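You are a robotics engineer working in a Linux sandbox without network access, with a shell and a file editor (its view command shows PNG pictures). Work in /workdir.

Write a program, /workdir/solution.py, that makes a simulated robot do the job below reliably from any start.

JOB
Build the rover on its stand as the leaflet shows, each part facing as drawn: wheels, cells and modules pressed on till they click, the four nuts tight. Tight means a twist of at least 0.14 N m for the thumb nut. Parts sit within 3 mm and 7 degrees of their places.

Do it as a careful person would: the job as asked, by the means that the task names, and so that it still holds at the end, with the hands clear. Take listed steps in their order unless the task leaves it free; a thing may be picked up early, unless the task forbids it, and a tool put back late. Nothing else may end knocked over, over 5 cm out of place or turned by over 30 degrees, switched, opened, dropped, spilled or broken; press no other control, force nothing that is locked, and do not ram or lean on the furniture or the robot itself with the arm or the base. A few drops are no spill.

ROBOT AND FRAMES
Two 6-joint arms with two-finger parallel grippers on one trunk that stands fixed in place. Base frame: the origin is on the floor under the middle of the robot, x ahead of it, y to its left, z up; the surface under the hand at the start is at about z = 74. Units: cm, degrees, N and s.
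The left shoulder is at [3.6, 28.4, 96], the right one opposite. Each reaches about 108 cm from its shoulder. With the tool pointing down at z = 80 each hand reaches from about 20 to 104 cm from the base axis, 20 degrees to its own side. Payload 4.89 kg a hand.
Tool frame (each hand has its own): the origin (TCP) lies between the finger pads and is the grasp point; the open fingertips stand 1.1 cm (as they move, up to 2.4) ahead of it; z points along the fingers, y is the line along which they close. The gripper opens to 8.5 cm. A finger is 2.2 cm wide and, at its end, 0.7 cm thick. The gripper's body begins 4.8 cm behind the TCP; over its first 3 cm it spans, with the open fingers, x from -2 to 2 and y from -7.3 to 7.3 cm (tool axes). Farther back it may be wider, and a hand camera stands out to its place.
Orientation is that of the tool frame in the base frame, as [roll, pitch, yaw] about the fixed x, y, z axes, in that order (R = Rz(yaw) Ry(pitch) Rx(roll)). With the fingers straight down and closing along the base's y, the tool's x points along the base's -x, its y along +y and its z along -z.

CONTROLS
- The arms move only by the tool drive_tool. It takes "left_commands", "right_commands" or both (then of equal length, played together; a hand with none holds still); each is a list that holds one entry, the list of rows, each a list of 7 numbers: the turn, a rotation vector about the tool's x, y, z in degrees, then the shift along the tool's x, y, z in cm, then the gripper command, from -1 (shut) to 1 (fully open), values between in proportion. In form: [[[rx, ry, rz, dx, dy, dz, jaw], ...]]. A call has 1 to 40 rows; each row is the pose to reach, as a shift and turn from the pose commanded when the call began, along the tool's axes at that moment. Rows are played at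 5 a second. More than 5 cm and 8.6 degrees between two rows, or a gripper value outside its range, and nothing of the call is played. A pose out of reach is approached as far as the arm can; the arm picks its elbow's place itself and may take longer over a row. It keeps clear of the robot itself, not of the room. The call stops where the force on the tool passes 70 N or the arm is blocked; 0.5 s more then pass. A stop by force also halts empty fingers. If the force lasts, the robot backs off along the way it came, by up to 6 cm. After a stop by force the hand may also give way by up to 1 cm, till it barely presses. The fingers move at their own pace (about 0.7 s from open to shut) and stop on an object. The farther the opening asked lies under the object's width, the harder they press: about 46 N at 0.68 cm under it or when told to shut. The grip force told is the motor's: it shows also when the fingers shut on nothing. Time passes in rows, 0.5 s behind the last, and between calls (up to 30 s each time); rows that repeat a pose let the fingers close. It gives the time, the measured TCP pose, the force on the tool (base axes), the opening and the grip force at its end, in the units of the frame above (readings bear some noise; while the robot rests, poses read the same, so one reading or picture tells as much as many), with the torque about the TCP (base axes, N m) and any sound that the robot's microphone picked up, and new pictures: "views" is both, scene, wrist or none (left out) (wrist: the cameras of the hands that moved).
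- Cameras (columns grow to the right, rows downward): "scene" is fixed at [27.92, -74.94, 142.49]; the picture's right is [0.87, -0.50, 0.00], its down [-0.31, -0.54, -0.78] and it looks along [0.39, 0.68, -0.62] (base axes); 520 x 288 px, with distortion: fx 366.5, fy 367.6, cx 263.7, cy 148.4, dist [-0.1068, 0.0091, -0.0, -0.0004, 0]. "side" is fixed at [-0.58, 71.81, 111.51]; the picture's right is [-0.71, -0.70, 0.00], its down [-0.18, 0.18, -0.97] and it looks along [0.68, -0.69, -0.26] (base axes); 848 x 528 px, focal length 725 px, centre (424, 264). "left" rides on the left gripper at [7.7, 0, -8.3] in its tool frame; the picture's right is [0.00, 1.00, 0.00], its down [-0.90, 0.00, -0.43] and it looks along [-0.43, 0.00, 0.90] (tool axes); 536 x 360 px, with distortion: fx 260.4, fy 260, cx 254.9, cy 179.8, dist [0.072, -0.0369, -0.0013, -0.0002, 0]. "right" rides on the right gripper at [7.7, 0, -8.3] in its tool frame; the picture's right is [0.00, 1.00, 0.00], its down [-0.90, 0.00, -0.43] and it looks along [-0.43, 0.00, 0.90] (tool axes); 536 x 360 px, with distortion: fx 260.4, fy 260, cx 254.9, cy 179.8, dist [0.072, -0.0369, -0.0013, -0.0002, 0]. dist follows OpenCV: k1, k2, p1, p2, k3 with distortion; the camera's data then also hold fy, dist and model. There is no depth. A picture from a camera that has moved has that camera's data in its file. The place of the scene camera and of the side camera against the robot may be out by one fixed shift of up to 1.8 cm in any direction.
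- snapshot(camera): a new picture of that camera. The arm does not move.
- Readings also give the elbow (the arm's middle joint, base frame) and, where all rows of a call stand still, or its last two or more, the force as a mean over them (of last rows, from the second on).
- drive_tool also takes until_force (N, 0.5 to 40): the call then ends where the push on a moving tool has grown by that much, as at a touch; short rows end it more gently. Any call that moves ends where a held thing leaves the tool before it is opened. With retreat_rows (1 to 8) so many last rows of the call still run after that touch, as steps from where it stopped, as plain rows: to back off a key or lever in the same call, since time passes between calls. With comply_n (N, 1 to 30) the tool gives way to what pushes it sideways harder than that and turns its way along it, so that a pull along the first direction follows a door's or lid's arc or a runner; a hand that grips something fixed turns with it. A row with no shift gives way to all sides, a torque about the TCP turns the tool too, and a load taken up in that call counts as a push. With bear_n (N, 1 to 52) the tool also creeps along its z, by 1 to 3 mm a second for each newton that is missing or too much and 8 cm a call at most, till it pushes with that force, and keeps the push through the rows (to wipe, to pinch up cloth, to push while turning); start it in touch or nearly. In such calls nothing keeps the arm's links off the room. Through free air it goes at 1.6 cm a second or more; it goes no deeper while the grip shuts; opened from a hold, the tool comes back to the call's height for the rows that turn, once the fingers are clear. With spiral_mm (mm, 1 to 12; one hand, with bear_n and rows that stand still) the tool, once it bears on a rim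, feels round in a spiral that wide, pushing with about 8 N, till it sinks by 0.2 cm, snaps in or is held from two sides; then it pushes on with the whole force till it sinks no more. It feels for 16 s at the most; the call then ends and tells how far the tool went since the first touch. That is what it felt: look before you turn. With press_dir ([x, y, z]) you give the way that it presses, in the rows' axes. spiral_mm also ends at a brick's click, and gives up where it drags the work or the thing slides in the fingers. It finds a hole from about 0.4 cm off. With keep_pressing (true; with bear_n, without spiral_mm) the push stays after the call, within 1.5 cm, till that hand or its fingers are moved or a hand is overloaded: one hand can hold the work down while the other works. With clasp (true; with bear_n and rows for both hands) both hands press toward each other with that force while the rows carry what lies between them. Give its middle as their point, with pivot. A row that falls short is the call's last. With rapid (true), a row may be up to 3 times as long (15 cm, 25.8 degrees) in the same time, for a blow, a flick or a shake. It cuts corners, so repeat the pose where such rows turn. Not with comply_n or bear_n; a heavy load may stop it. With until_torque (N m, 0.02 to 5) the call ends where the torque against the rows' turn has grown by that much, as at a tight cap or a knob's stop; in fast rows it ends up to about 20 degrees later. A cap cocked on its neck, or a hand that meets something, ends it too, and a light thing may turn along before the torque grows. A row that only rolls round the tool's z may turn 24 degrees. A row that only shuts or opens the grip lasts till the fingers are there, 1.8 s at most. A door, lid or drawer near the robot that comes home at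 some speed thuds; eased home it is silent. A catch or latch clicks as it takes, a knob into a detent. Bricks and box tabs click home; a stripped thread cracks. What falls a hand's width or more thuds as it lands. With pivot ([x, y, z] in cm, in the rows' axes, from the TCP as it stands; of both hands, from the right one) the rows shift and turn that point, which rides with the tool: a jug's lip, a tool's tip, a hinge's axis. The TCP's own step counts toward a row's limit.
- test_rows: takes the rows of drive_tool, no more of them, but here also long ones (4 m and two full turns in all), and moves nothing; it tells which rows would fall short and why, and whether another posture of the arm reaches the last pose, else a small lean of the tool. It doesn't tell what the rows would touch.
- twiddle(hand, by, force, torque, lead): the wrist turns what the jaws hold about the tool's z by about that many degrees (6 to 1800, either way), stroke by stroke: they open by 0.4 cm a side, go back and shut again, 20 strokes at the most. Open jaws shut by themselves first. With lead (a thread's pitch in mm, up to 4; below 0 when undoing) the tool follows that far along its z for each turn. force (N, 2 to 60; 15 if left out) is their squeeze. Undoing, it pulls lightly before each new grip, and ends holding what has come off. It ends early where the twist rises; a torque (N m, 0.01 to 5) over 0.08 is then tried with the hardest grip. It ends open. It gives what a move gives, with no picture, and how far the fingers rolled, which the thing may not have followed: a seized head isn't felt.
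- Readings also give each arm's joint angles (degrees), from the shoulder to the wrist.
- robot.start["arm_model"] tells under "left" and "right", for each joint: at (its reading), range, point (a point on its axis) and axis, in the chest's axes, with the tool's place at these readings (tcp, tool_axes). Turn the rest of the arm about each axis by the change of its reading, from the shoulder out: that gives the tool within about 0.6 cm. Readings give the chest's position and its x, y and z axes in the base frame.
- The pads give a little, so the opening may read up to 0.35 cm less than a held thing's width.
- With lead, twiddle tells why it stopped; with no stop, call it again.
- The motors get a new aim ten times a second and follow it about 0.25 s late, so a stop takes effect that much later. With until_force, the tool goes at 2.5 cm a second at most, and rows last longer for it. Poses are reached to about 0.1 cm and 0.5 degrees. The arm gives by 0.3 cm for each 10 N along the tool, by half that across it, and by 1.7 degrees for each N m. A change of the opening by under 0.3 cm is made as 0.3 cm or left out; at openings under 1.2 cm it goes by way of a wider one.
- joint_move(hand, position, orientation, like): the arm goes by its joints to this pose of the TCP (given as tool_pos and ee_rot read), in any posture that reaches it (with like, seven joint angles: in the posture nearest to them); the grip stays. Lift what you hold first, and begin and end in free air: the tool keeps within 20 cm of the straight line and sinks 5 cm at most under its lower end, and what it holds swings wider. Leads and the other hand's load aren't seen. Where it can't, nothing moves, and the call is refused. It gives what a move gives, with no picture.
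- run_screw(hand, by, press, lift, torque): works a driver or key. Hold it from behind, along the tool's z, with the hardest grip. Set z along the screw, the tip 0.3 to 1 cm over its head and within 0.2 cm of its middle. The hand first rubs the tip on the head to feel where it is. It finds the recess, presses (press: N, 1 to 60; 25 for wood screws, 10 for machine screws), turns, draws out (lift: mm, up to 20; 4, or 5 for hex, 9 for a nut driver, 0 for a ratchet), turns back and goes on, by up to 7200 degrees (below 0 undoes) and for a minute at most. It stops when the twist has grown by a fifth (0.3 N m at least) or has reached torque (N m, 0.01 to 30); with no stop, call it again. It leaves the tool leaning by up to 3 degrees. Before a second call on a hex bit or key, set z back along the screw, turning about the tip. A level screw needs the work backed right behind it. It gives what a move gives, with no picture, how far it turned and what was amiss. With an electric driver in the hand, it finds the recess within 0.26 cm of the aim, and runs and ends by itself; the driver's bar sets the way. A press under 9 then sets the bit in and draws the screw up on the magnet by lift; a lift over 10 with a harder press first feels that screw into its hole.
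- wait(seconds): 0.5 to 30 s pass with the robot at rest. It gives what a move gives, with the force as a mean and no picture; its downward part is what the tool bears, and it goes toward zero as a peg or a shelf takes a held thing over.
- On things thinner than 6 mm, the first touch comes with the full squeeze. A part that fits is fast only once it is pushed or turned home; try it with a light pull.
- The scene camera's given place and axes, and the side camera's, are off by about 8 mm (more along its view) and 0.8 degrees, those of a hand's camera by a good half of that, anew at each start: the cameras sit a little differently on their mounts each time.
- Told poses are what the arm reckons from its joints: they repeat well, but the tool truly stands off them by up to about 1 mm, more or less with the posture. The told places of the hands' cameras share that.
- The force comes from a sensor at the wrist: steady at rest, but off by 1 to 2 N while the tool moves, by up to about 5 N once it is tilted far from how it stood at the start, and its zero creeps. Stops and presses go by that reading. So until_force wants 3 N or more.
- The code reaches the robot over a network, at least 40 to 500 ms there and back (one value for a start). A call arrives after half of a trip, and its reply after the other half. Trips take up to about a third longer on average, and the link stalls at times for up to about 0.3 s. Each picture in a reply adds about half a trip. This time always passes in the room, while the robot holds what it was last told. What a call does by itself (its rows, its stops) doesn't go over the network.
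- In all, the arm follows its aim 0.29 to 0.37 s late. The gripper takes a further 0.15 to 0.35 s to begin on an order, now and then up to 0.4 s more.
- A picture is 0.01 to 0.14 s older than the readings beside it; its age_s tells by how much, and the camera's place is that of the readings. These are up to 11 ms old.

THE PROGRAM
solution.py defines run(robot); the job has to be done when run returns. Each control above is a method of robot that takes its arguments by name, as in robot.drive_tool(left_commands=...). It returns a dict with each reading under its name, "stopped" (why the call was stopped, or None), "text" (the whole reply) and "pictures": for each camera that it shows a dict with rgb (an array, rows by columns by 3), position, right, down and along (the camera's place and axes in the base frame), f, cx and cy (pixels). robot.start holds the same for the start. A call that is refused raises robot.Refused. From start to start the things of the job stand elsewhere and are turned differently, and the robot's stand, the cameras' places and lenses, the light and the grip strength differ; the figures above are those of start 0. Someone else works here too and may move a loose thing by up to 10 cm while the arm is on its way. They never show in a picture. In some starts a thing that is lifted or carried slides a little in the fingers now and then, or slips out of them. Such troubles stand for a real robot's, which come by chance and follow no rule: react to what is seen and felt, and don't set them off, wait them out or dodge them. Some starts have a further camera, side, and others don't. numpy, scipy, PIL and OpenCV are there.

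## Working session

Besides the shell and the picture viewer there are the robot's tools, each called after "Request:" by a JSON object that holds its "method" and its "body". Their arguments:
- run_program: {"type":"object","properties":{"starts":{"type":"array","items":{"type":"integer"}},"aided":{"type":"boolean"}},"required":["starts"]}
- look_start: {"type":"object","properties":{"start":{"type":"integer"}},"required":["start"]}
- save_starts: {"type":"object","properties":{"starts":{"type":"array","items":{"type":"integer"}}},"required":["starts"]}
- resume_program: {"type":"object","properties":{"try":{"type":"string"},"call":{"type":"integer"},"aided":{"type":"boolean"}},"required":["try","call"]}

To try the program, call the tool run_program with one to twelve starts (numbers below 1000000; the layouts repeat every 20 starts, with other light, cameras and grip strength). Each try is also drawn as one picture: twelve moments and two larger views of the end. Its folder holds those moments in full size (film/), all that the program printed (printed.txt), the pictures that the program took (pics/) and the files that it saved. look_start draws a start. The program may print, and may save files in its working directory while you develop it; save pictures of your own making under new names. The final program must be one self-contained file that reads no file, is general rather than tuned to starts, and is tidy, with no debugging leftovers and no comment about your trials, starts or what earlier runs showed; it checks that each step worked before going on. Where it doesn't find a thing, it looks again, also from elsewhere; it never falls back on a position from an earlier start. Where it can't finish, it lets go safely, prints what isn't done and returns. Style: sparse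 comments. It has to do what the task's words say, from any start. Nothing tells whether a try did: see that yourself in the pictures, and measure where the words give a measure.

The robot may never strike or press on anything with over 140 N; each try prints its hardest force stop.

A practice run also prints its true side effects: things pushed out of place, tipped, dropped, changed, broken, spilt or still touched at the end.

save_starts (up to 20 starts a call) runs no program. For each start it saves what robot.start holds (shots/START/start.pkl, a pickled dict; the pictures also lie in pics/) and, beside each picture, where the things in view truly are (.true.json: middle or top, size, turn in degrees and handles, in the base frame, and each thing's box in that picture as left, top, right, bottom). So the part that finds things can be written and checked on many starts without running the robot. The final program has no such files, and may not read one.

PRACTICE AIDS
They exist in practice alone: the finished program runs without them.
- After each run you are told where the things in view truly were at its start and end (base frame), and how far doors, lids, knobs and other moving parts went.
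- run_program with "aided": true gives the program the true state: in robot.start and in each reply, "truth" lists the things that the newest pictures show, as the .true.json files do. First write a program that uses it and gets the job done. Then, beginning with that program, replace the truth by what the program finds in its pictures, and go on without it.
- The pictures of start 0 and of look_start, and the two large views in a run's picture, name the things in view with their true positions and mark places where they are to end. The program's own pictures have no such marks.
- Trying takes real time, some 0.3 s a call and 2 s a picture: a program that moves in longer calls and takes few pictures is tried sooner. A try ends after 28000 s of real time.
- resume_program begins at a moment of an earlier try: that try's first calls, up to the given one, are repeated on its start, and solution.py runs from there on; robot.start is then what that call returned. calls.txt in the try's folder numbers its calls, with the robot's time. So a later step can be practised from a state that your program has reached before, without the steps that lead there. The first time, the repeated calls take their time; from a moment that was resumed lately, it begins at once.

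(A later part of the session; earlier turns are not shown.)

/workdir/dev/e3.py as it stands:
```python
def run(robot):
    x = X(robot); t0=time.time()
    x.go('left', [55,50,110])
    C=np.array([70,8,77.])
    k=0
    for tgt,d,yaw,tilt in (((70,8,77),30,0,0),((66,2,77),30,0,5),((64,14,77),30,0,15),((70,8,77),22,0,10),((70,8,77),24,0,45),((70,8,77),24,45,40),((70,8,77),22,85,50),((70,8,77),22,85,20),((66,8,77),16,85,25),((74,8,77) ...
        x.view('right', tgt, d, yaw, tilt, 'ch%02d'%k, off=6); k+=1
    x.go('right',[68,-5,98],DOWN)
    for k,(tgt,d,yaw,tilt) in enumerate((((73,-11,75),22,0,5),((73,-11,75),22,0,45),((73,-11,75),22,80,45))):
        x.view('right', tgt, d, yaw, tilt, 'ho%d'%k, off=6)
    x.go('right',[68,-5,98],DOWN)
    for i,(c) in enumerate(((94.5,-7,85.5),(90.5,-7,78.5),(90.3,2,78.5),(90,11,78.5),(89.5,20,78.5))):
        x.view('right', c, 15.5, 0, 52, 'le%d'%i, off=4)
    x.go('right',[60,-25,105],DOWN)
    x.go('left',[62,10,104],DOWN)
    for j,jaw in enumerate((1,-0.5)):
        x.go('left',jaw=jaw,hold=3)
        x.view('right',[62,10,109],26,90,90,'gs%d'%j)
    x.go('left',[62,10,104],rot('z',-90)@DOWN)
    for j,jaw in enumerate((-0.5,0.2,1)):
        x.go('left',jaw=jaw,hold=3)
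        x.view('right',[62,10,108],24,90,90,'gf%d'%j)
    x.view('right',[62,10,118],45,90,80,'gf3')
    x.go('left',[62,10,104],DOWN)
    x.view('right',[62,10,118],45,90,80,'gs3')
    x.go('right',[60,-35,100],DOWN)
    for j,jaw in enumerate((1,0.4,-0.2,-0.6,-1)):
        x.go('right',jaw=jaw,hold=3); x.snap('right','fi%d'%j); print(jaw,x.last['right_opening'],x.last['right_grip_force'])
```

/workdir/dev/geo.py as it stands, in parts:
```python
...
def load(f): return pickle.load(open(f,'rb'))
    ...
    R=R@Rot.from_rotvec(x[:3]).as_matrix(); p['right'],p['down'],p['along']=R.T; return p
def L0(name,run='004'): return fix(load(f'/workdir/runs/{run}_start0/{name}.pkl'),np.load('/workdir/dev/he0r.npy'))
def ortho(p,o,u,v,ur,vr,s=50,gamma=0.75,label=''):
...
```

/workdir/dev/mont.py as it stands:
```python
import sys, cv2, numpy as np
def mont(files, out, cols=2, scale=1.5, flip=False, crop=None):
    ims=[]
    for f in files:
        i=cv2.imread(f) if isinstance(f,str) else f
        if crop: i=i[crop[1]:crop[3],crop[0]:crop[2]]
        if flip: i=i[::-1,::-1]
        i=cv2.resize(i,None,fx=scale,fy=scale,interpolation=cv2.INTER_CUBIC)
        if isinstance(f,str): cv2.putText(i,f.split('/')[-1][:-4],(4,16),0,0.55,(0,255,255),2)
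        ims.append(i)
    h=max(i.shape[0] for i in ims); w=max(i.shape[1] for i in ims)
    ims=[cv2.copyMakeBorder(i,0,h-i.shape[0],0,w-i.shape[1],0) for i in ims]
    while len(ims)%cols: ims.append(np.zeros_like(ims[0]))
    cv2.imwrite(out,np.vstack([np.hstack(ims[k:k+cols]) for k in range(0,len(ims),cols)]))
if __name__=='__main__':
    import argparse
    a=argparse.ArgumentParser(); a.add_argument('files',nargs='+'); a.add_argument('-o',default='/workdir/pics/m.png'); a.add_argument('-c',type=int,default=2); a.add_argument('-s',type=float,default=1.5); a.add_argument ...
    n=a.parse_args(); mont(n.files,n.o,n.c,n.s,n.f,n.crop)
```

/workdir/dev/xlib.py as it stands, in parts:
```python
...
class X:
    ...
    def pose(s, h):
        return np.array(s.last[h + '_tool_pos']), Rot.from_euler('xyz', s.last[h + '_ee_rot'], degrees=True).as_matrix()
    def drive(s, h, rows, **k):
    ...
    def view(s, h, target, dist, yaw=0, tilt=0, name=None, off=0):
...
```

View /workdir/pics/m.png

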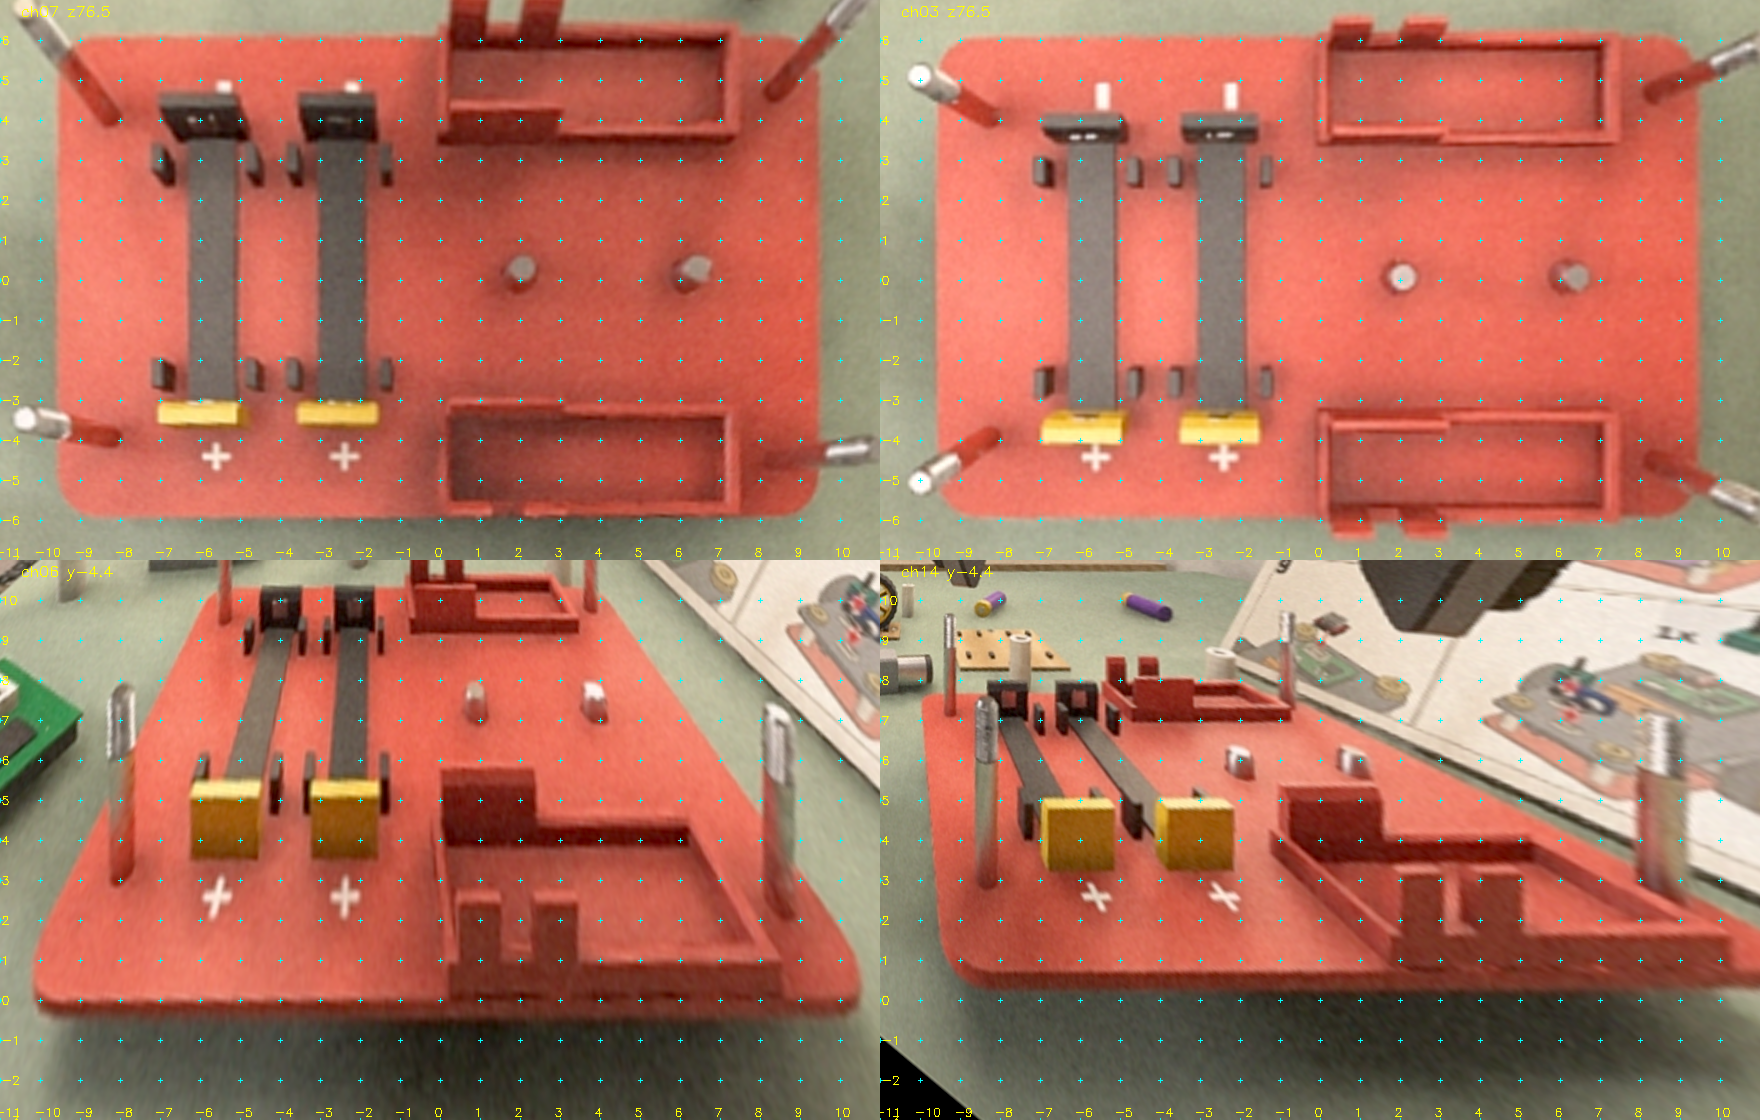

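```bash
mkdir -p /workdir/src; cd /workdir; cat > src/a_geometry.py <<'E'
"""Builds the rover on its stand, in the leaflet's order.

Parts are modelled as unions of boxes and cylinders and found by fitting these models to the
hand cameras' pictures. Grasps are planned against the same models. Units: cm, degrees, N.
"""
import itertools

import cv2
import numpy as np
from scipy.spatial import ConvexHull, cKDTree
from scipy.spatial.transform import Rotation

X, Y, Z = np.eye(3)
HANDS = ('left', 'right')


# ---------------------------------------------------------------- geometry

def unit(v):
    return v / np.maximum(np.linalg.norm(v, axis=-1, keepdims=True), 1e-12)


def frame(rotation=np.eye(3), origin=(0, 0, 0)):
    pose = np.eye(4)
    pose[:3, :3], pose[:3, 3] = rotation, origin
    return pose


def shift(*vector):
    return frame(origin=np.hstack(vector))


def spin(axis, degrees):
    return frame(Rotation.from_rotvec(unit(np.asarray(axis, float)) * degrees, degrees=True).as_matrix())


def inverse(pose):
    return frame(pose[:3, :3].T, -pose[:3, :3].T @ pose[:3, 3])


def apply(pose, points):
    return np.asarray(points, float) @ pose[:3, :3].T + pose[:3, 3]


def moved(pose, origin):
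    return frame(pose[:3, :3], origin)


def twisted(pose, twist):
    """The pose turned about its own origin by twist[:3] (radians, base axes) and shifted by twist[3:]."""
    return frame(Rotation.from_rotvec(twist[:3]).as_matrix() @ pose[:3, :3], pose[:3, 3] + twist[3:])


def twist_between(start, end):
    return np.r_[Rotation.from_matrix(end[:3, :3] @ start[:3, :3].T).as_rotvec(), end[:3, 3] - start[:3, 3]]


def gap(a, b):
    """Distance and angle between two poses."""
    twist = twist_between(a, b)
    return np.linalg.norm(twist[3:]), np.degrees(np.linalg.norm(twist[:3]))


def angle(a, b):
    return np.degrees(np.arccos(np.clip(unit(a) @ unit(b), -1, 1)))


def swing(source, target):
    """The least turn that takes one direction into another."""
    axis = np.cross(source, target)
    if np.linalg.norm(axis) < 1e-9:
        axis = np.cross(source, X if abs(unit(source)[0]) < 0.9 else Y)
    return spin(axis, angle(source, target))


def spaced(length, step):
    """Evenly spread values in (-1, 1) for a stretch of that length."""
    count = max(1, int(np.ceil(length / step)))
    return (np.arange(count) + 0.5) / count * 2 - 1


def box(material, xs, ys, zs):
    low, high = np.sort([xs, ys, zs]).T
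    return [(False, (low + high) / 2, np.eye(3), (high - low) / 2, MATERIALS.index(material))]


def rod(material, radius, xs, ys, zs):
    """A cylinder along the one coordinate that is given as a pair."""
    spans = [np.atleast_1d(s) for s in (xs, ys, zs)]
    along = int(np.argmax([len(s) for s in spans]))
    axes = np.roll(np.eye(3), along + 1, axis=0)
    half = np.array([radius, radius, np.ptp(spans[along]) / 2])
    return [(True, np.array([s.mean() for s in spans]), axes, half, MATERIALS.index(material))]


def both(half, middle=0.0):
    return middle - half, middle + half


def plate(material, half_x, half_y, radius, zs):
    prims = box(material, both(half_x), both(half_y - radius), zs) + box(material, both(half_x - radius), both(half_y), zs)
    for x, y in itertools.product(both(half_x - radius), both(half_y - radius)):
        prims += rod(material, radius, x, y, zs)
    return prims


def walls(material, xs, ys, zs, thickness):
    """Four walls round the opening xs by ys."""
    (x0, x1), (y0, y1), t = sorted(xs), sorted(ys), thickness
    return (box(material, (x0 - t, x0), (y0 - t, y1 + t), zs) + box(material, (x1, x1 + t), (y0 - t, y1 + t), zs)
            + box(material, (x0 - t, x1 + t), (y0 - t, y0), zs) + box(material, (x0 - t, x1 + t), (y1, y1 + t), zs))


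class Shape:
    """A union of boxes and cylinders (round ones lie along their own z)."""

    def __init__(self, round_, centre, axes, half, material):
        self.round, self.centre, self.axes, self.half, self.material = round_, centre, axes, half, material

    @classmethod
    def of(cls, prims):
        return cls(*(np.array(column) for column in zip(*prims)))

    @classmethod
    def union(cls, shapes):
        return cls(*(np.concatenate(column) for column in zip(*(s.columns() for s in shapes))))

    def columns(self):
        return self.round, self.centre, self.axes, self.half, self.material

    def __len__(self):
        return len(self.round)

    def __getitem__(self, chosen):
        return Shape(*(column[chosen] for column in self.columns()))

    def at(self, pose):
        return Shape(self.round, apply(pose, self.centre), pose[:3, :3] @ self.axes, self.half, self.material)

    def points(self, index, local):
        """Points given in units of their primitives' half sizes."""
        return self.centre[index] + np.einsum('nij,nj->ni', self.axes[index], local * self.half[index])

    def distance(self, points):
        """Signed distance of each point from the shape."""
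        local = np.abs((points[None] - self.centre[:, None]) @ self.axes)
        out = local - self.half[:, None]
        out[self.round, :, 0] = np.hypot(local[self.round, :, 0], local[self.round, :, 1]) - self.half[self.round, :1]
        out[self.round, :, 1] = -1e3
        beyond = np.maximum(out, 0)
        deepest = np.maximum(np.maximum(out[..., 0], out[..., 1]), out[..., 2])
        return (np.sqrt(np.einsum('mni,mni->mn', beyond, beyond)) + np.minimum(deepest, 0)).min(0)

    def cast(self, eye, rays):
        """For unit rays from the eye: distance to the first hit, its primitive (-1: none) and its normal."""
        count = len(rays)
        depth, index, normal = np.full(count, np.inf), np.full(count, -1), np.zeros((count, 3))
        offset = self.centre - eye
        reach = np.einsum('mi,mi->m', offset, offset) - np.einsum('mi,mi->m', self.half, self.half)
        prim, ray = np.nonzero(offset @ rays.T > np.where(reach > 0, np.sqrt(np.abs(reach)), -np.inf)[:, None])
        origin = np.einsum('mi,mij->mj', -offset, self.axes)[prim]
        way = np.einsum('ni,nij->nj', rays[ray], self.axes[prim])
        way[np.abs(way) < 1e-9] = 1e-9
        half, is_round = self.half[prim], self.round[prim]
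        middle, spread = -origin / way, half / np.abs(way)
        o, w = origin[is_round, :2], way[is_round, :2]
        square = np.einsum('ni,ni->n', w, w)
        centre = -np.einsum('ni,ni->n', o, w) / square
        chord = centre ** 2 - (np.einsum('ni,ni->n', o, o) - half[is_round, 0] ** 2) / square
        middle[is_round, :2] = centre[:, None]
        spread[is_round, :2] = np.where(chord > 0, np.sqrt(np.abs(chord)), -1.0)[:, None]
        enter = middle - spread
        face, near = enter.argmax(1), enter.max(1)
        hits = np.nonzero((near < (middle + spread).min(1)) & (near > 0))[0]
        hits = hits[np.argsort(-near[hits])]
        first = np.full(count, -1)
        first[ray[hits]] = hits
        seen = first >= 0
        hits = first[seen]
        local = -np.eye(3)[face[hits]] * np.sign(way[hits])
        side = is_round[hits] & (face[hits] < 2)
        local[side] = unit((origin[hits] + way[hits] * near[hits, None])[side] * (1, 1, 0))
        depth[seen], index[seen] = near[hits], prim[hits]
        normal[seen] = np.einsum('nij,nj->ni', self.axes[prim[hits]], local)
        return depth, index, normal

    def creases(self, step):
        """Samples along the box edges and cylinder rims: primitive, local place, local direction."""
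        rows = []
        for i, half in enumerate(self.half):
            if self.round[i]:
                a = np.pi * spaced(max(2 * np.pi * half[0], 10 * step), step)
                for z in (-1, 1) if half[2] > 0.02 else (1,):
                    rows.append(np.c_[a * 0 + i, np.cos(a), np.sin(a), a * 0 + z, -np.sin(a), np.cos(a), a * 0])
                continue
            for k in range(3):
                t = spaced(2 * half[k], step)
                for a, b in itertools.product((-1, 1), repeat=2) if half[k] > 0.06 else ():
                    place = np.roll(np.c_[t, t * 0 + a, t * 0 + b], k, axis=1)
                    rows.append(np.c_[t * 0 + i, place, np.tile(np.eye(3)[k], (len(t), 1))])
        return np.vstack(rows)

    def outlines(self, eye, step):
        """Samples along the cylinders' sides as the eye sees them, in the form of creases()."""
        rows = [np.zeros((0, 7))]
        for i in np.nonzero(self.round & (self.half[:, 2] > 0.06))[0]:
            x, y, _ = (eye - self.centre[i]) @ self.axes[i]
            if np.hypot(x, y) > 1.5 * self.half[i, 0]:
                t = spaced(2 * self.half[i, 2], step)
                for a in both(np.arccos(self.half[i, 0] / np.hypot(x, y)), np.arctan2(y, x)):
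                    rows.append(np.c_[t * 0 + i, t * 0 + np.cos(a), t * 0 + np.sin(a), t, t * 0, t * 0, t * 0 + 1])
        return np.vstack(rows)

    def skin(self, step):
        """Points that cover the outer surface, edges included."""
        index, local = [], []
        for i, half in enumerate(self.half):
            x, y, z = (np.linspace(-1, 1, int(np.ceil(2 * h / step)) + 1) for h in half)
            if self.round[i]:
                a = np.pi * spaced(max(2 * np.pi * half[0], 8 * step), step)
                grid = np.array([(np.cos(b), np.sin(b), c) for b in a for c in z]
                                + [(p, q, c) for p in x for q in y for c in (-1, 1) if p * p + q * q < 0.9])
            else:
                grid = np.stack(np.meshgrid(x, y, z), -1).reshape(-1, 3)
                grid = grid[np.abs(grid).max(1) > 0.999]
            index.append(np.full(len(grid), i))
            local.append(grid)
        points = self.points(np.concatenate(index), np.vstack(local))
        points = points[np.concatenate([self.distance(p) for p in np.array_split(points, len(points) // 2000 + 1)]) > -0.02]
        return points[np.unique(np.round(points / (0.4 * step)), axis=0, return_index=True)[1]]
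E
cat > src/b_colours.py <<'E'


# ---------------------------------------------------------------- models

# colours of upward faces, as multiples of the table's colour
COLOURS = {
    'table': (1.0, 1.0, 1.0), 'black': (0.36, 0.30, 0.36), 'deck': (0.66, 0.56, 0.74), 'grey': (1.08, 0.92, 1.08),
    'steel': (1.15, 0.95, 1.10), 'white': (1.50, 1.27, 1.45), 'red': (1.50, 0.48, 0.50), 'orange': (1.52, 0.65, 0.32),
    'wood': (1.52, 1.10, 0.90), 'yellow': (1.55, 1.12, 0.45), 'brass': (1.35, 0.90, 0.35), 'pcb': (0.32, 0.72, 0.46),
    'teal': (0.42, 0.95, 1.05), 'blue': (0.48, 0.65, 1.35), 'purple': (0.78, 0.32, 1.10)}
MATERIALS = list(COLOURS)
PALETTE = np.array(list(COLOURS.values()))
E
cat > src/d_vision.py <<'E'


# ---------------------------------------------------------------- vision

LUMA_WEIGHT = np.eye(3) - 0.5 / 3


def table_colour(image):
    small = cv2.resize(image, None, fx=0.25, fy=0.25, interpolation=cv2.INTER_AREA).reshape(-1, 3)
    red, green = np.log((small[:, 0] + 4) / (small[:, 2] + 4)), np.log((small[:, 1] + 4) ** 2 / (small[:, 0] + 4) / (small[:, 2] + 4))
    likely = (small[:, 1] > 55) & (green > 0.12) & (green < 0.6) & (np.abs(red) < 0.4)
    return np.median(small[likely], axis=0) if likely.sum() > 200 else np.array([150.0, 175.0, 150.0])


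class View:
    """One hand picture, undistorted and scaled so that the table is (1, 1, 1)."""

    def __init__(self, picture, mount, tool, opening):
        self.mount, self.tool, self.opening = mount, tool, opening
        right, along = unit(np.asarray(picture['right'], float)), unit(np.asarray(picture['along'], float))
        down = unit(np.cross(along, right))
        self.told = frame(np.c_[np.cross(down, along), down, along], picture['position'])
        self.f, self.middle = picture['f'], np.array([picture['cx'], picture['cy']])
        lens = np.array([[self.f, 0, picture['cx']], [0, picture.get('fy', self.f), picture['cy']], [0, 0, 1]])
        ideal = lens.copy()
        ideal[1, 1] = self.f
        rgb = np.asarray(picture['rgb'], np.float32)
        self.size = np.array(rgb.shape[1::-1])
        maps = cv2.initUndistortRectifyMap(lens, np.asarray(picture.get('dist', np.zeros(5)), float), None, ideal,
                                           tuple(self.size), cv2.CV_32FC1)
        rgb = np.clip(cv2.remap(rgb, *maps, cv2.INTER_CUBIC, borderMode=cv2.BORDER_REPLICATE), 0, 255)
        self.table = table_colour(rgb)
        self.image = rgb / self.table.astype(np.float32)

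    @property
    def pose(self):
        return self.told @ self.mount

    def project(self, points):
        local = apply(inverse(self.pose), points)
        return local[..., :2] / np.maximum(local[..., 2:], 0.5) * self.f + self.middle

    def rays(self, pixels):
        flat = (np.asarray(pixels, float) - self.middle) / self.f
        return unit(np.c_[flat, np.ones(len(flat))] @ self.pose[:3, :3].T)

    def contains(self, pixels, border=0):
        return np.all((pixels >= border) & (pixels <= self.size - 1 - border), axis=-1)

    def hand(self):
        return finger_shape(self.opening).at(self.tool)


def shaded(material, normal):
    return PALETTE[material] * (0.68 + 0.32 * normal[:, 2:])


class Edges:
    """The visible edges of a shape in one view, with the picture's evidence across each."""
    STEP = 0.5

    def __init__(self, view, shape, pose, scenery, reach):
        placed, eye = shape.at(pose), view.pose[:3, 3]
        step = 4.0 * np.linalg.norm(pose[:3, 3] - eye) / view.f
        rows = np.vstack([shape.creases(step), placed.outlines(eye, step)])
        index, local = rows[:, 0].astype(int), rows[:, 1:4]
        points = placed.points(index, local)
        pixels = view.project(points)
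        tangent = view.project(points + 0.01 * np.einsum('nij,nj->ni', placed.axes[index], rows[:, 4:])) - pixels
        normal = unit(tangent[:, ::-1] * (1, -1))
        keep = view.contains(pixels, 4) & (np.linalg.norm(tangent, axis=1) > 0.01 / step) & (placed.distance(points) > -0.004)
        index, local, points, pixels, normal = (a[keep] for a in (index, local, points, pixels, normal))

        world = Shape.union([placed, view.hand(), *scenery])
        probes = np.vstack([pixels + side * normal for side in (-0.3, 0.3, -1.3, 1.3)])
        depth, hit, facing = world.cast(eye, view.rays(probes))
        material = np.where(hit >= 0, world.material[hit], 0)
        facing[hit < 0] = 0.7 * Z
        colour = shaded(material, facing).reshape(4, -1, 3)
        depth, hit, facing, material = depth.reshape(4, -1), hit.reshape(4, -1), facing.reshape(4, -1, 3), material.reshape(4, -1)
        depth = depth - np.linalg.norm(points - eye, axis=1)
        own = (hit >= 0) & (hit < len(placed))
        keep = (depth[:2].min(0) > -0.25) & (own[:2] & (np.abs(depth[:2]) < 0.25)).any(0)
        keep &= ~((depth < -0.5) & ~own).any(0)
        keep &= (material[0] != material[1]) | (np.einsum('ni,ni->n', facing[0], facing[1]) < 0.7)
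        contrast = (colour[1] + colour[3] - colour[0] - colour[2]) / 2 @ LUMA_WEIGHT
        keep &= np.linalg.norm(contrast, axis=1) > 0.05
        self.view, self.index, self.local, self.normal = view, index[keep], local[keep], normal[keep]
        self.points, self.pixels = shape.points(self.index, self.local), pixels[keep]
        self.offsets = np.arange(-reach, reach + 0.01, self.STEP)
        self.peaks, self.places = self.evidence(unit(contrast[keep]) @ LUMA_WEIGHT)

    def evidence(self, expected):
        """Strength and place of each step in the expected sense along the normals."""
        if not len(expected):
            return np.zeros((2, 0, len(self.offsets)))
        line = np.arange(-3, len(self.offsets) + 3) * self.STEP + self.offsets[0]
        grid = self.pixels[:, None] + line[None, :, None] * self.normal[:, None]
        tangent = self.normal[:, None, ::-1] * (1, -1)
        profile = sum(cv2.remap(self.view.image, (grid + t * tangent).astype(np.float32), None, cv2.INTER_LINEAR,
                                borderMode=cv2.BORDER_REPLICATE) for t in (-1.2, 0, 1.2)) / 3
        profile = np.einsum('nsc,nc->ns', profile, expected)
        slope = (profile[:, 4:] - profile[:, :-4] + profile[:, 3:-1] - profile[:, 1:-3]) / 3
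        before, here, after = slope[:, :-2], slope[:, 1:-1], slope[:, 2:]
        peaks = np.where((here > before) & (here >= after) & (here > 0.008), here, 0)
        fine = 0.5 * (before - after) / np.minimum(before - 2 * here + after, -1e-9)
        return peaks, self.offsets + self.STEP * np.clip(fine, -0.5, 0.5)

    def match(self, points, sigma):
        """Residual in pixels, weight, and gradient by each point's place."""
        pose = self.view.pose
        pixels = self.view.project(points)
        miss = self.places - np.einsum('ni,ni->n', pixels - self.pixels, self.normal)[:, None]
        best = np.arange(len(miss)), (np.sqrt(self.peaks) * np.exp(-0.5 * (miss / (1.5 * sigma)) ** 2)).argmax(1)
        residual, strength = miss[best], self.peaks[best]
        weight = strength ** 2 / (strength ** 2 + 0.035 ** 2) / (1 + (residual / sigma) ** 2) ** 2
        slant = np.einsum('ni,ni->n', self.normal, (pixels - self.view.middle) / self.view.f)
        depth = (points - pose[:3, 3]) @ pose[:3, 2]
        return residual, weight, (np.c_[self.normal, -slant] * (self.view.f / depth)[:, None]) @ pose[:3, :3].T
E
cat > dev/dims.py <<'E'
import sys,glob,pickle; sys.path.insert(0,'/workdir/dev')
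import numpy as np
for f in ('a_geometry','b_colours','c_models','d_vision'):
    try: exec(open(f'/workdir/src/{f}.py').read())
    except FileNotFoundError: pass
from mont import mont
np.set_printoptions(precision=3,suppress=True,linewidth=170)
if 'finger_shape' not in dir():
    def finger_shape(w):
        tip=np.sqrt(5.75**2-(w/2-0.55)**2)-3.3
        return Shape.of(sum([box('black',both(1.15),(s*(w/2-.05),s*(w/2+1.3)),(tip-3.9,tip+.05))+box('black',both(1.9),(s*(w/2-1),s*7.5),(tip-8,tip-3.8)) for s in(-1,1)],[]))
def loadview(f,mount,hand='right'):
    p=pickle.load(open(f,'rb')); r=p['reading']
    v=View(p,mount,frame(Rotation.from_euler('xyz',r[hand+'_ee_rot'],degrees=True).as_matrix(),r[hand+'_tool_pos']),r[hand+'_opening']); v.name=f.split('/')[-1][:-4]; return v
x=np.load('/workdir/dev/he0r.npy'); MOUNT0=twisted(np.eye(4),x)
class D(dict):
    __getattr__=dict.__getitem__
def fitdims(model,d,pose,views,fixed=(),free=(1,1,1,1,1,1),mount=False,sched=((8,3),(5,2),(3,1.2),(2,.7),(2,.5),(2,.5)),scenery=(),nuis=0.05,damp=3):
    d=D(d); keys=[k for k in d if k not in fixed]; nk=len(keys); d0=dict(d); nv=len(views); off=np.zeros((nv,3)); told=[v.told.copy() for v in views]
    for reach,sigma in sched:
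        sh=Shape.of(model(d)); E=[Edges(v,sh,pose,scenery,reach) for v in views]
        for it in range(4):
            sh=Shape.of(model(d)); alt=[Shape.of(model(D({**d,k:d[k]+1e-3}))) for k in keys]
            n=12+nk+3*nv; H=np.zeros((n,n)); b=np.zeros(n); rs=[];ws=[]
            for vi,e in enumerate(E):
                if not len(e.index): continue
                loc=sh.points(e.index,e.local); P=apply(pose,loc); r,w,g=e.match(P,sigma); c=e.view.pose
                J=np.zeros((len(r),n)); J[:,:3]=np.cross(P-pose[:3,3],g); J[:,3:6]=g
                J[:,6:9]=-np.cross(P-c[:3,3],g)@e.view.told[:3,:3]; J[:,9:12]=-g@e.view.told[:3,:3]
                for i,a in enumerate(alt): J[:,12+i]=np.sum(((a.points(e.index,e.local)-loc)@pose[:3,:3].T)*g,1)/1e-3
                J[:,12+nk+3*vi:15+nk+3*vi]=-g
                H+=J.T@(J*w[:,None]); b+=J.T@(w*r); rs.append(r); ws.append(w)
            pr=np.r_[np.where(free,1e-2,1e14),[1e-2 if mount else 1e14]*6,[damp**2]*nk,[1/nuis**2]*3*nv]
            b[12:12+nk]-=damp**2*np.array([d[k]-d0[k] for k in keys]); b[12+nk:]-=off.ravel()/nuis**2
            s=np.linalg.solve(H+np.diag(pr),b); pose=twisted(pose,s[:6]); views[0].mount[:]=twisted(views[0].mount,s[6:12])
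            for i,k in enumerate(keys): d[k]+=s[12+i]
            off+=s[12+nk:].reshape(-1,3)
            for v,t,o in zip(views,told,off): v.told=shift(o)@t
    rs=np.concatenate(rs); ws=np.concatenate(ws); sd=np.sqrt(np.diag(np.linalg.inv(H+np.diag(pr))))
    print('pose',pose[:3,3],Rotation.from_matrix(pose[:3,:3]).as_euler('xyz',degrees=True),'n',len(rs),'w',ws.mean().round(2),'med',np.median(np.abs(rs)).round(2))
    print(' '.join('%s=%.3f(%d)'%(k,d[k],1000*sd[12+i]) for i,k in enumerate(keys)))
    return d,pose,off,E
def draw(v,sh,pose,scenery=(),size=420,r=None,E=None):
    e=Edges(v,sh,pose,scenery,2) if E is None else E
    uv=v.project(apply(pose,e.points)) if len(e.points) else v.project(pose[None,:3,3]); c=(uv.min(0)+uv.max(0))/2; r=r or max(np.ptp(uv,axis=0).max()/2*1.15,15); s=size/2/r
    M=np.array([[-s,0,size/2+s*c[0]],[0,-s,size/2+s*c[1]]])
    im=cv2.warpAffine(np.clip(255*(np.maximum(v.image,0)*v.table/255)**0.75,0,255)[:,:,::-1].astype(np.uint8),M,(size,size),flags=cv2.INTER_CUBIC)
    if len(e.points):
      _,w,_=e.match(apply(pose,e.points),0.8)
      for p,n,ww in zip(uv,e.normal,w):
        t=n[::-1]*(1,-1); a,b=[tuple(int(16*q) for q in M@np.r_[p+k*t,1]) for k in(-.8,.8)]
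        cv2.line(im,a,b,(0,255,0) if ww>.25 else (255,0,255),1,cv2.LINE_AA,4)
    cv2.putText(im,getattr(v,'name',''),(4,14),0,.5,(0,255,255),1)
    return im
E
cat > dev/d1.py <<'E'
exec(open('/workdir/dev/dims.py').read())
V=[loadview(f,MOUNT0) for f in sorted(glob.glob('/workdir/runs/004_start0/ch*.pkl'))]
def model(d):
    p=plate('red',d.hx,d.hy,d.r,(-d.th,0))
    for s in(-1,1):
        p+=rod('steel',d.sr,d.fx,s*d.fy,(0,d.sh))+rod('steel',d.sr,d.bx,s*d.by,(0,d.sh))
        p+=walls('red',(d.p0,d.p1),(s*d.pi,s*d.po),(0,d.ph),d.pt)
        p+=box('red',(d.t0,d.t1),(s*(d.pi-d.pt),s*d.pi),(0,d.tih))
        p+=box('red',(d.t0,d.q0),(s*d.po,s*(d.po+d.pt)),(0,d.toh))+box('red',(d.q1,d.t1),(s*d.po,s*(d.po+d.pt)),(0,d.toh))
        for x in(d.c0,d.c1):
            p+=box('yellow' if s<0 else 'black',both(d.ew,x),(s*d.e0,s*d.e1),(0,d.eh))
            for k in(-1,1): p+=box('black',(x+k*d.k0,x+k*d.k1),(s*d.ky0,s*d.ky1),(0,d.kh))
    for x in(d.c0,d.c1): p+=box('black',both(d.sw,x),both(d.e0),(0,d.st))
    for x in(d.g0,d.g1): p+=rod('steel',d.gr,x,0,(0,d.gh))
    return p
d=dict(hx=9.5,hy=6,r=1,th=.4,sr=.29,fx=-8.1,fy=4,bx=8.3,by=4.6,sh=4.9,p0=.2,p1=7.0,pi=3.5,po=5.6,ph=.8,pt=.25,t0=.2,t1=3,tih=1.8,toh=2.0,q0=1.2,q1=2.0,c0=-5.6,c1=-2.4,ew=.9,e0=3.3,e1=3.6,eh=1.9,k0=.95,k1=1.2,ky0=2.2,ky1=2.8,kh=1.2,sw=.6,st=.2,g0=2,g1=6,gr=.3,gh=.8)
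d,T,off,E=fitdims(model,d,shift(70,8.05,76.6),V,mount=True,sched=((5,2),(4,1.5),(3,1.2),(2,.7),(2,.5),(2,.5)))
print(off.T); m=twist_between(np.eye(4),MOUNT0); print(np.degrees(m[:3]),m[3:]); np.save('/workdir/dev/he0r.npy',m)
mont([draw(V[i],Shape.of(model(d)),T,size=800) for i in(6,9,13,14)],'/workdir/pics/m.png',2,1)
E
time python3 dev/d1.py
```

```text
pose [69.954  8.091 76.545] [ 0.092 -0.009 -0.048] n 15077 w 0.55 med 0.19
hx=9.524(24) hy=6.015(15) r=1.082(15) th=0.383(14) sr=0.284(3) fx=-8.224(21) fy=4.010(12) bx=8.414(23) by=4.611(12) sh=4.867(21) p0=0.289(9) p1=6.918(19) pi=3.585(10) po=5.634(14) ph=0.684(8) pt=0.323(5) t0=0.216(9) t1=2.797(12) tih=1.971(17) toh=1.989(14) q0=1.109(12) q1=1.903(12) c0=-5.607(14) c1=-2.398(7) ew=0.897(4) e0=3.349(9) e1=3.813(10) eh=1.684(11) k0=0.980(5) k1=1.248(5) ky0=2.229(7) ky1=2.885(9) kh=1.103(11) sw=0.610(2) st=0.135(11) g0=2.001(13) g1=6.207(20) gr=0.283(5) gh=0.792(16)
[[-0.012 -0.004  0.001  0.03   0.015 -0.017 -0.007 -0.003  0.031  0.012 -0.016 -0.014 -0.017 -0.008  0.009]
 [-0.018 -0.01   0.009  0.018  0.014 -0.006  0.001  0.004 -0.005  0.012 -0.017  0.003 -0.02   0.007  0.009]
 [-0.015 -0.001 -0.006  0.004  0.034 -0.019 -0.027 -0.004  0.061 -0.025  0.006  0.002  0.011  0.002 -0.022]]
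[ 0.026 -0.027 -0.42 ] [ 0.35  -0.409  0.179]
real	0m5.600s
user	0m10.302s
sys	0m0.378s
```

View /workdir/pics/m.png

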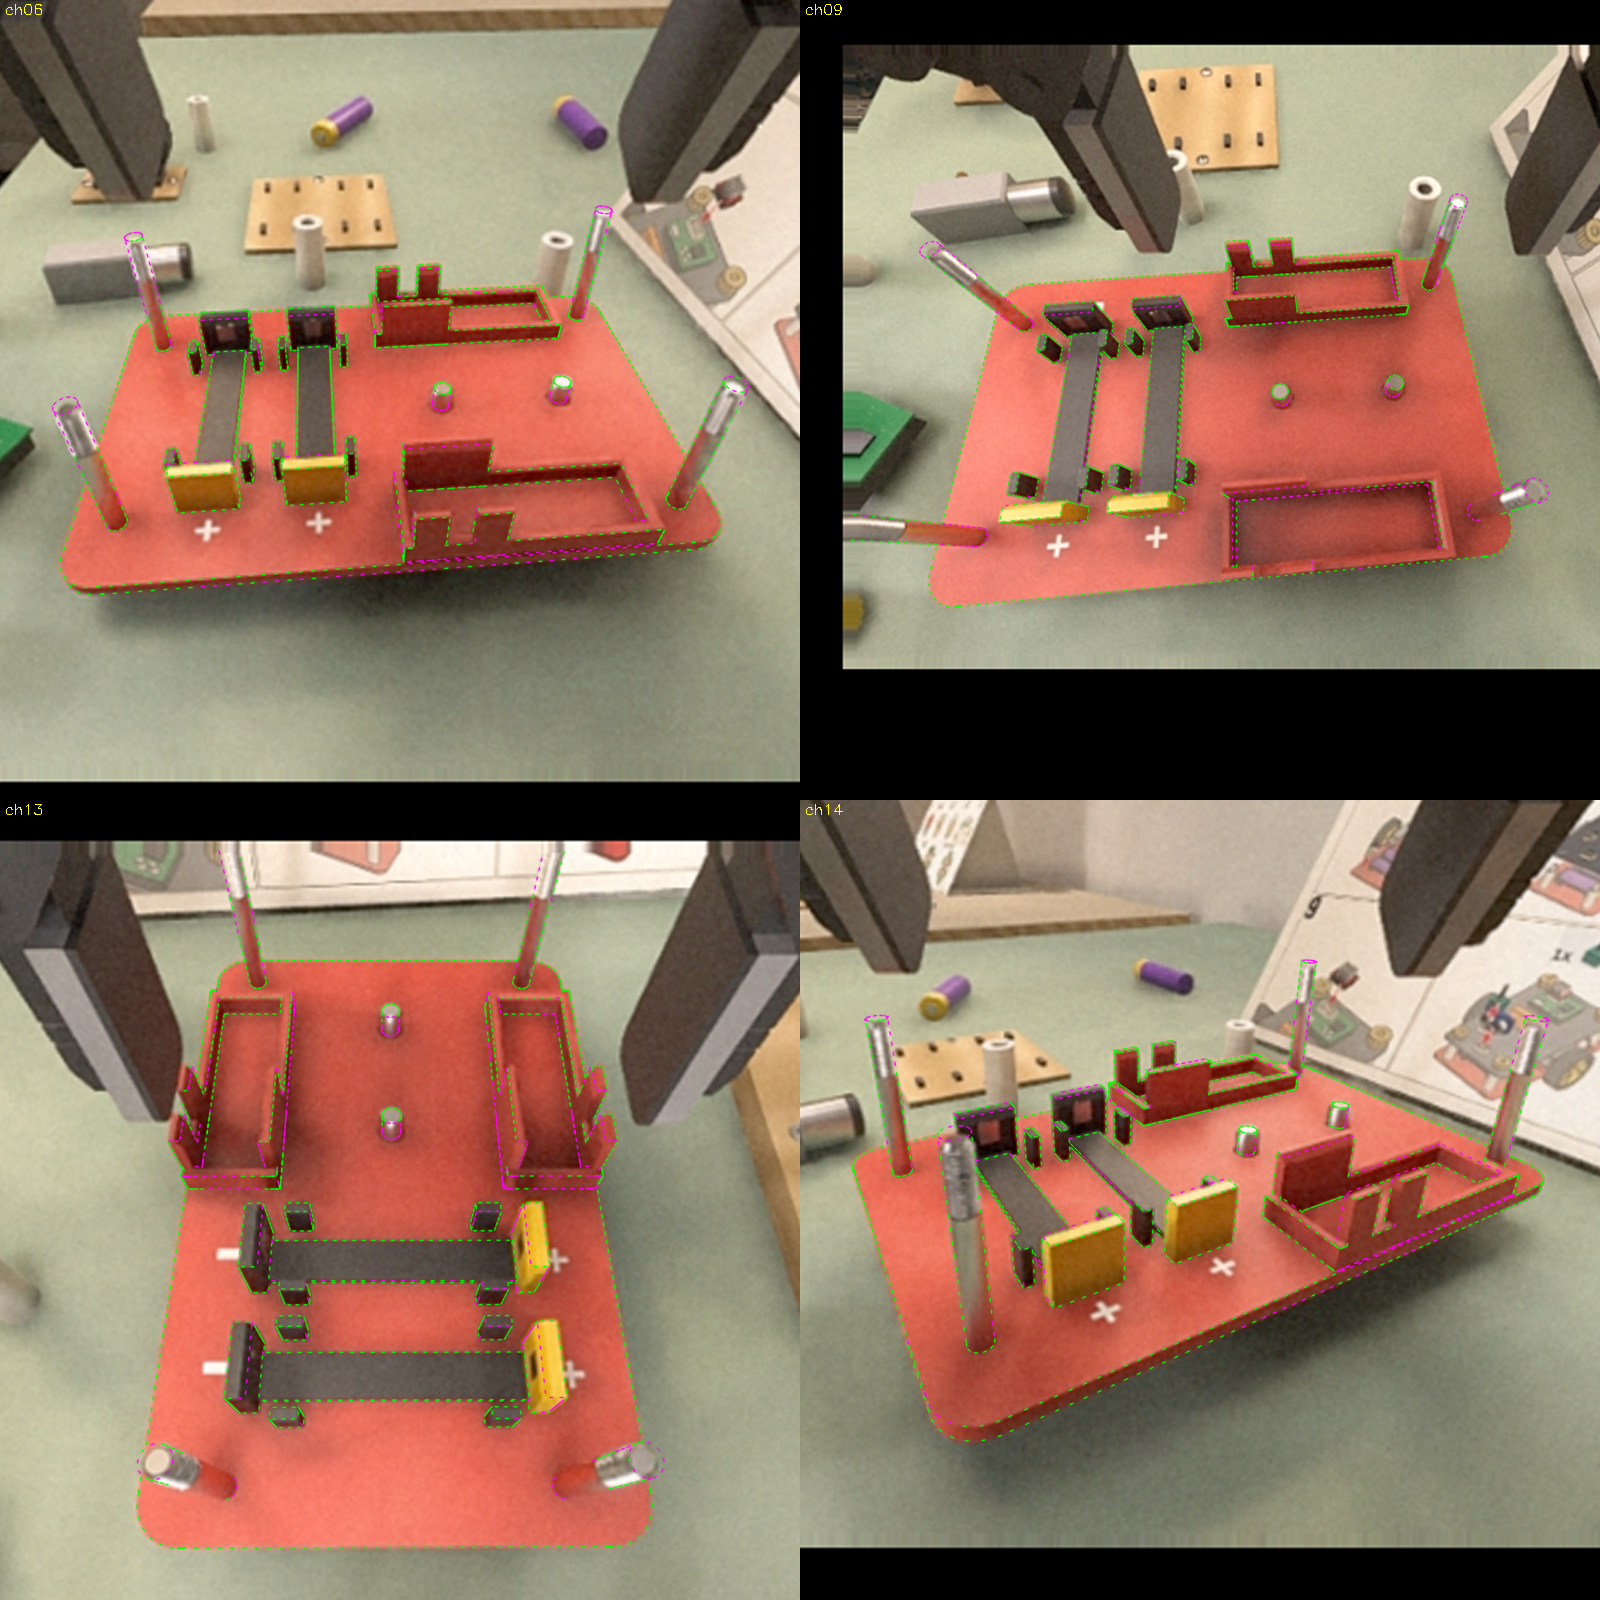

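```bash
cd /workdir
cat > dev/d2.py <<'E'
exec(open('/workdir/dev/dims.py').read())
A=[loadview(f,MOUNT0) for f in sorted(glob.glob('/workdir/runs/00[34]_start0/*.pkl')) if f.split('/')[-1][:2] not in('gs','gf','fi')]
def near(c,dmax=24,n=12):
    c=np.array(c,float); o=[]
    for v in A:
        uv=v.project(c); dd=np.linalg.norm(c-v.pose[:3,3])
        if v.contains(uv,25) and dd<dmax and (c-v.pose[:3,3])@v.pose[:3,2]>5 and v.hand().cast(v.pose[:3,3],v.rays(uv[None]))[1][0]<0: o.append((dd,v))
    o=[v for _,v in sorted(o,key=lambda a:a[0])][:n]; print([v.name for v in o]); return o
ims=[]
def do(name,model,d,T,dmax=24,show=(0,1,2,3),**k):
    print('==',name); V=near(T[:3,3],dmax); d,T,off,E=fitdims(model,d,T,V,nuis=0.02,**k)
    ims.extend(draw(V[min(i,len(V)-1)],Shape.of(model(d)),T,size=330) for i in show); return d,T
if __name__=='__main__':
  S=((6,3),(4,2),(3,1.2),(2,.7),(2,.5),(2,.5))
  do('motor',lambda d:box('grey',(-3.3,d.b1),both(d.hw),both(d.hh))+rod('steel',d.cr,(d.b1,d.c1),0,0)+rod('black',d.cr,(d.c1,d.c2),0,0)+rod('brass',d.sr,d.sx,(d.hw,d.s1),0),
   dict(b1=1.3,hw=1,hh=1.2,cr=.95,c1=2.9,c2=3.3,sr=.27,sx=-2.1,s1=2.6),shift(52.98,-7.42,75.2)@spin(Z,-13)@spin(X,180),sched=S,show=(0,1,2,3,4))
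  do('wheel',lambda d:rod('black',d.r,0,both(d.w),0)+rod('brass',d.ri,0,both(d.w+.01),0)+rod('brass',d.hr,0,(-d.h,0),0),
   dict(r=2.8,w=.9,ri=2.1,hr=.6,h=1.3),shift(56.2,-15.6,77.2)@spin(Z,180),sched=S,free=(0,0,0,1,1,1),show=(0,1,2,3,4))
  def deck(d):
    p=plate('deck',d.hx,d.hy,d.r,(-d.th,0))+box('orange',(d.h0,d.h1),both(d.hw),(0,d.hh))
    p+=walls('white',both(d.aw,d.ax),both(d.al,d.ay),(0,d.sh),d.t)+walls('white',both(d.bw,d.bx),both(d.bl,d.by),(0,d.sh),d.t)+walls('white',both(d.cw,d.cx),both(d.cl,d.cy),(0,d.sh),d.t)
    for s in(-1,1): p+=rod('black',d.hr,d.fx,s*d.fy,(-.01,.01))+rod('black',d.hr,d.rx,s*d.ry,(-.01,.01))
    return p
  do('deck',deck,dict(hx=9.5,hy=5.8,r=1.1,th=.4,h0=-.6,h1=.4,hw=2.4,hh=2.4,aw=.3,ax=4.6,al=1.7,ay=0,sh=.8,t=.3,bw=.4,bx=-4.4,bl=.4,by=3,cw=.3,cx=-7.6,cl=.7,cy=0,hr=.35,fx=-8.2,fy=4,rx=8.4,ry=4.6),shift(85.9,-32.7,74.4)@spin(Z,193),dmax=30,sched=((12,5),(8,4))+S,show=(0,1,2,3,4))
  def board(d):
    return (box('pcb',both(d.hx),both(d.hy),(-d.th,0))+box('black',both(d.bx),both(d.by),(-d.bh,-d.th))+box('black',both(d.px),both(d.py),(-d.ph,-d.bh))
     +walls('white',both(d.sw,d.sx),both(d.sl,d.sy),(0,d.sh),d.t)+box('black',(d.c0,d.c1),(d.c2,d.c3),(0,d.ch))+box('steel',(d.u0,d.u1),(d.u2,d.u3),(0,d.uh))+rod('steel',d.kr,d.kx,d.ky0,(0,d.kh))+rod('steel',d.kr,d.kx,d.ky1,(0,d.kh)))
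  do('board',board,dict(hx=2.1,hy=2.7,th=.16,bx=2,by=2.6,bh=.9,px=.25,py=1.65,ph=1.6,sw=.25,sx=.7,sl=.8,sy=1.0,sh=.8,t=.3,c0=-.1,c1=1.2,c2=-2.1,c3=-.9,ch=.15,u0=-1.9,u1=-1.1,u2=.8,u3=1.9,uh=.35,kr=.3,kx=-1.3,ky0=-1.0,ky1=-1.9,kh=.5),shift(54.2,8.2,75.6)@spin(Z,65),dmax=22,sched=S,show=(0,1,2,3,4))
  mont(ims,'/workdir/pics/m.png',5,1)
E
time python3 dev/d2.py
```

```text
== motor
['so1', 'wh1', 'so0', 'so2', 'wh0']
pose [52.813 -7.328 75.18 ] [-179.765   -0.195   -5.146] n 793 w 0.42 med 0.31
b1=1.459(33) hw=1.007(4) hh=1.072(11) cr=0.923(11) c1=2.813(13) c2=3.213(17) sr=0.258(5) sx=-2.114(13) s1=2.527(20)
== wheel
['so2', 'so1', 'so3', 'so0', 'wh0', 'wh1', 'so4']
pose [ 56.152 -15.444  77.194] [  -0.   -0. -180.] n 1235 w 0.37 med 0.46
r=2.783(5) w=0.966(3) ri=2.195(5) hr=0.682(26) h=1.352(27)
== deck
['de1', 'de2', 'de0', 'dr4']
pose [ 85.86  -32.634  74.352] [  -0.078    0.022 -167.131] n 2107 w 0.64 med 0.13
hx=9.538(12) hy=5.821(7) r=1.067(26) th=0.380(10) h0=-0.444(22) h1=0.448(20) hw=2.525(20) hh=2.343(17) aw=0.351(11) ax=4.816(13) al=1.855(15) ay=0.003(11) sh=0.803(9) t=0.292(12) bw=0.458(18) bx=-4.209(19) bl=0.454(17) by=3.013(15) cw=0.307(17) cx=-7.630(18) cl=0.762(16) cy=-0.002(14) hr=0.347(8) fx=-8.223(27) fy=4.014(23) rx=8.428(18) ry=4.611(15)
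== board
['bo1', 'bo0', 'ch14', 'ch08']
pose [54.135  8.235 75.663] [-0.034 -0.308 64.674] n 1263 w 0.55 med 0.2
hx=2.090(6) hy=2.701(8) th=0.155(13) bx=1.969(12) by=2.573(17) bh=0.959(18) px=0.256(50) py=1.784(96) ph=1.644(57) sw=0.270(10) sx=0.607(8) sl=0.813(13) sy=0.898(10) sh=0.705(10) t=0.321(11) c0=-0.396(13) c1=0.911(15) c2=-2.082(16) c3=-0.797(17) ch=0.156(15) u0=-2.057(15) u1=-1.299(17) u2=0.825(24) u3=1.984(25) uh=0.377(20) kr=0.294(7) kx=-1.389(13) ky0=-0.987(17) ky1=-1.889(17) kh=0.502(15)
real	0m2.757s
user	0m4.305s
sys	0m0.184s
```

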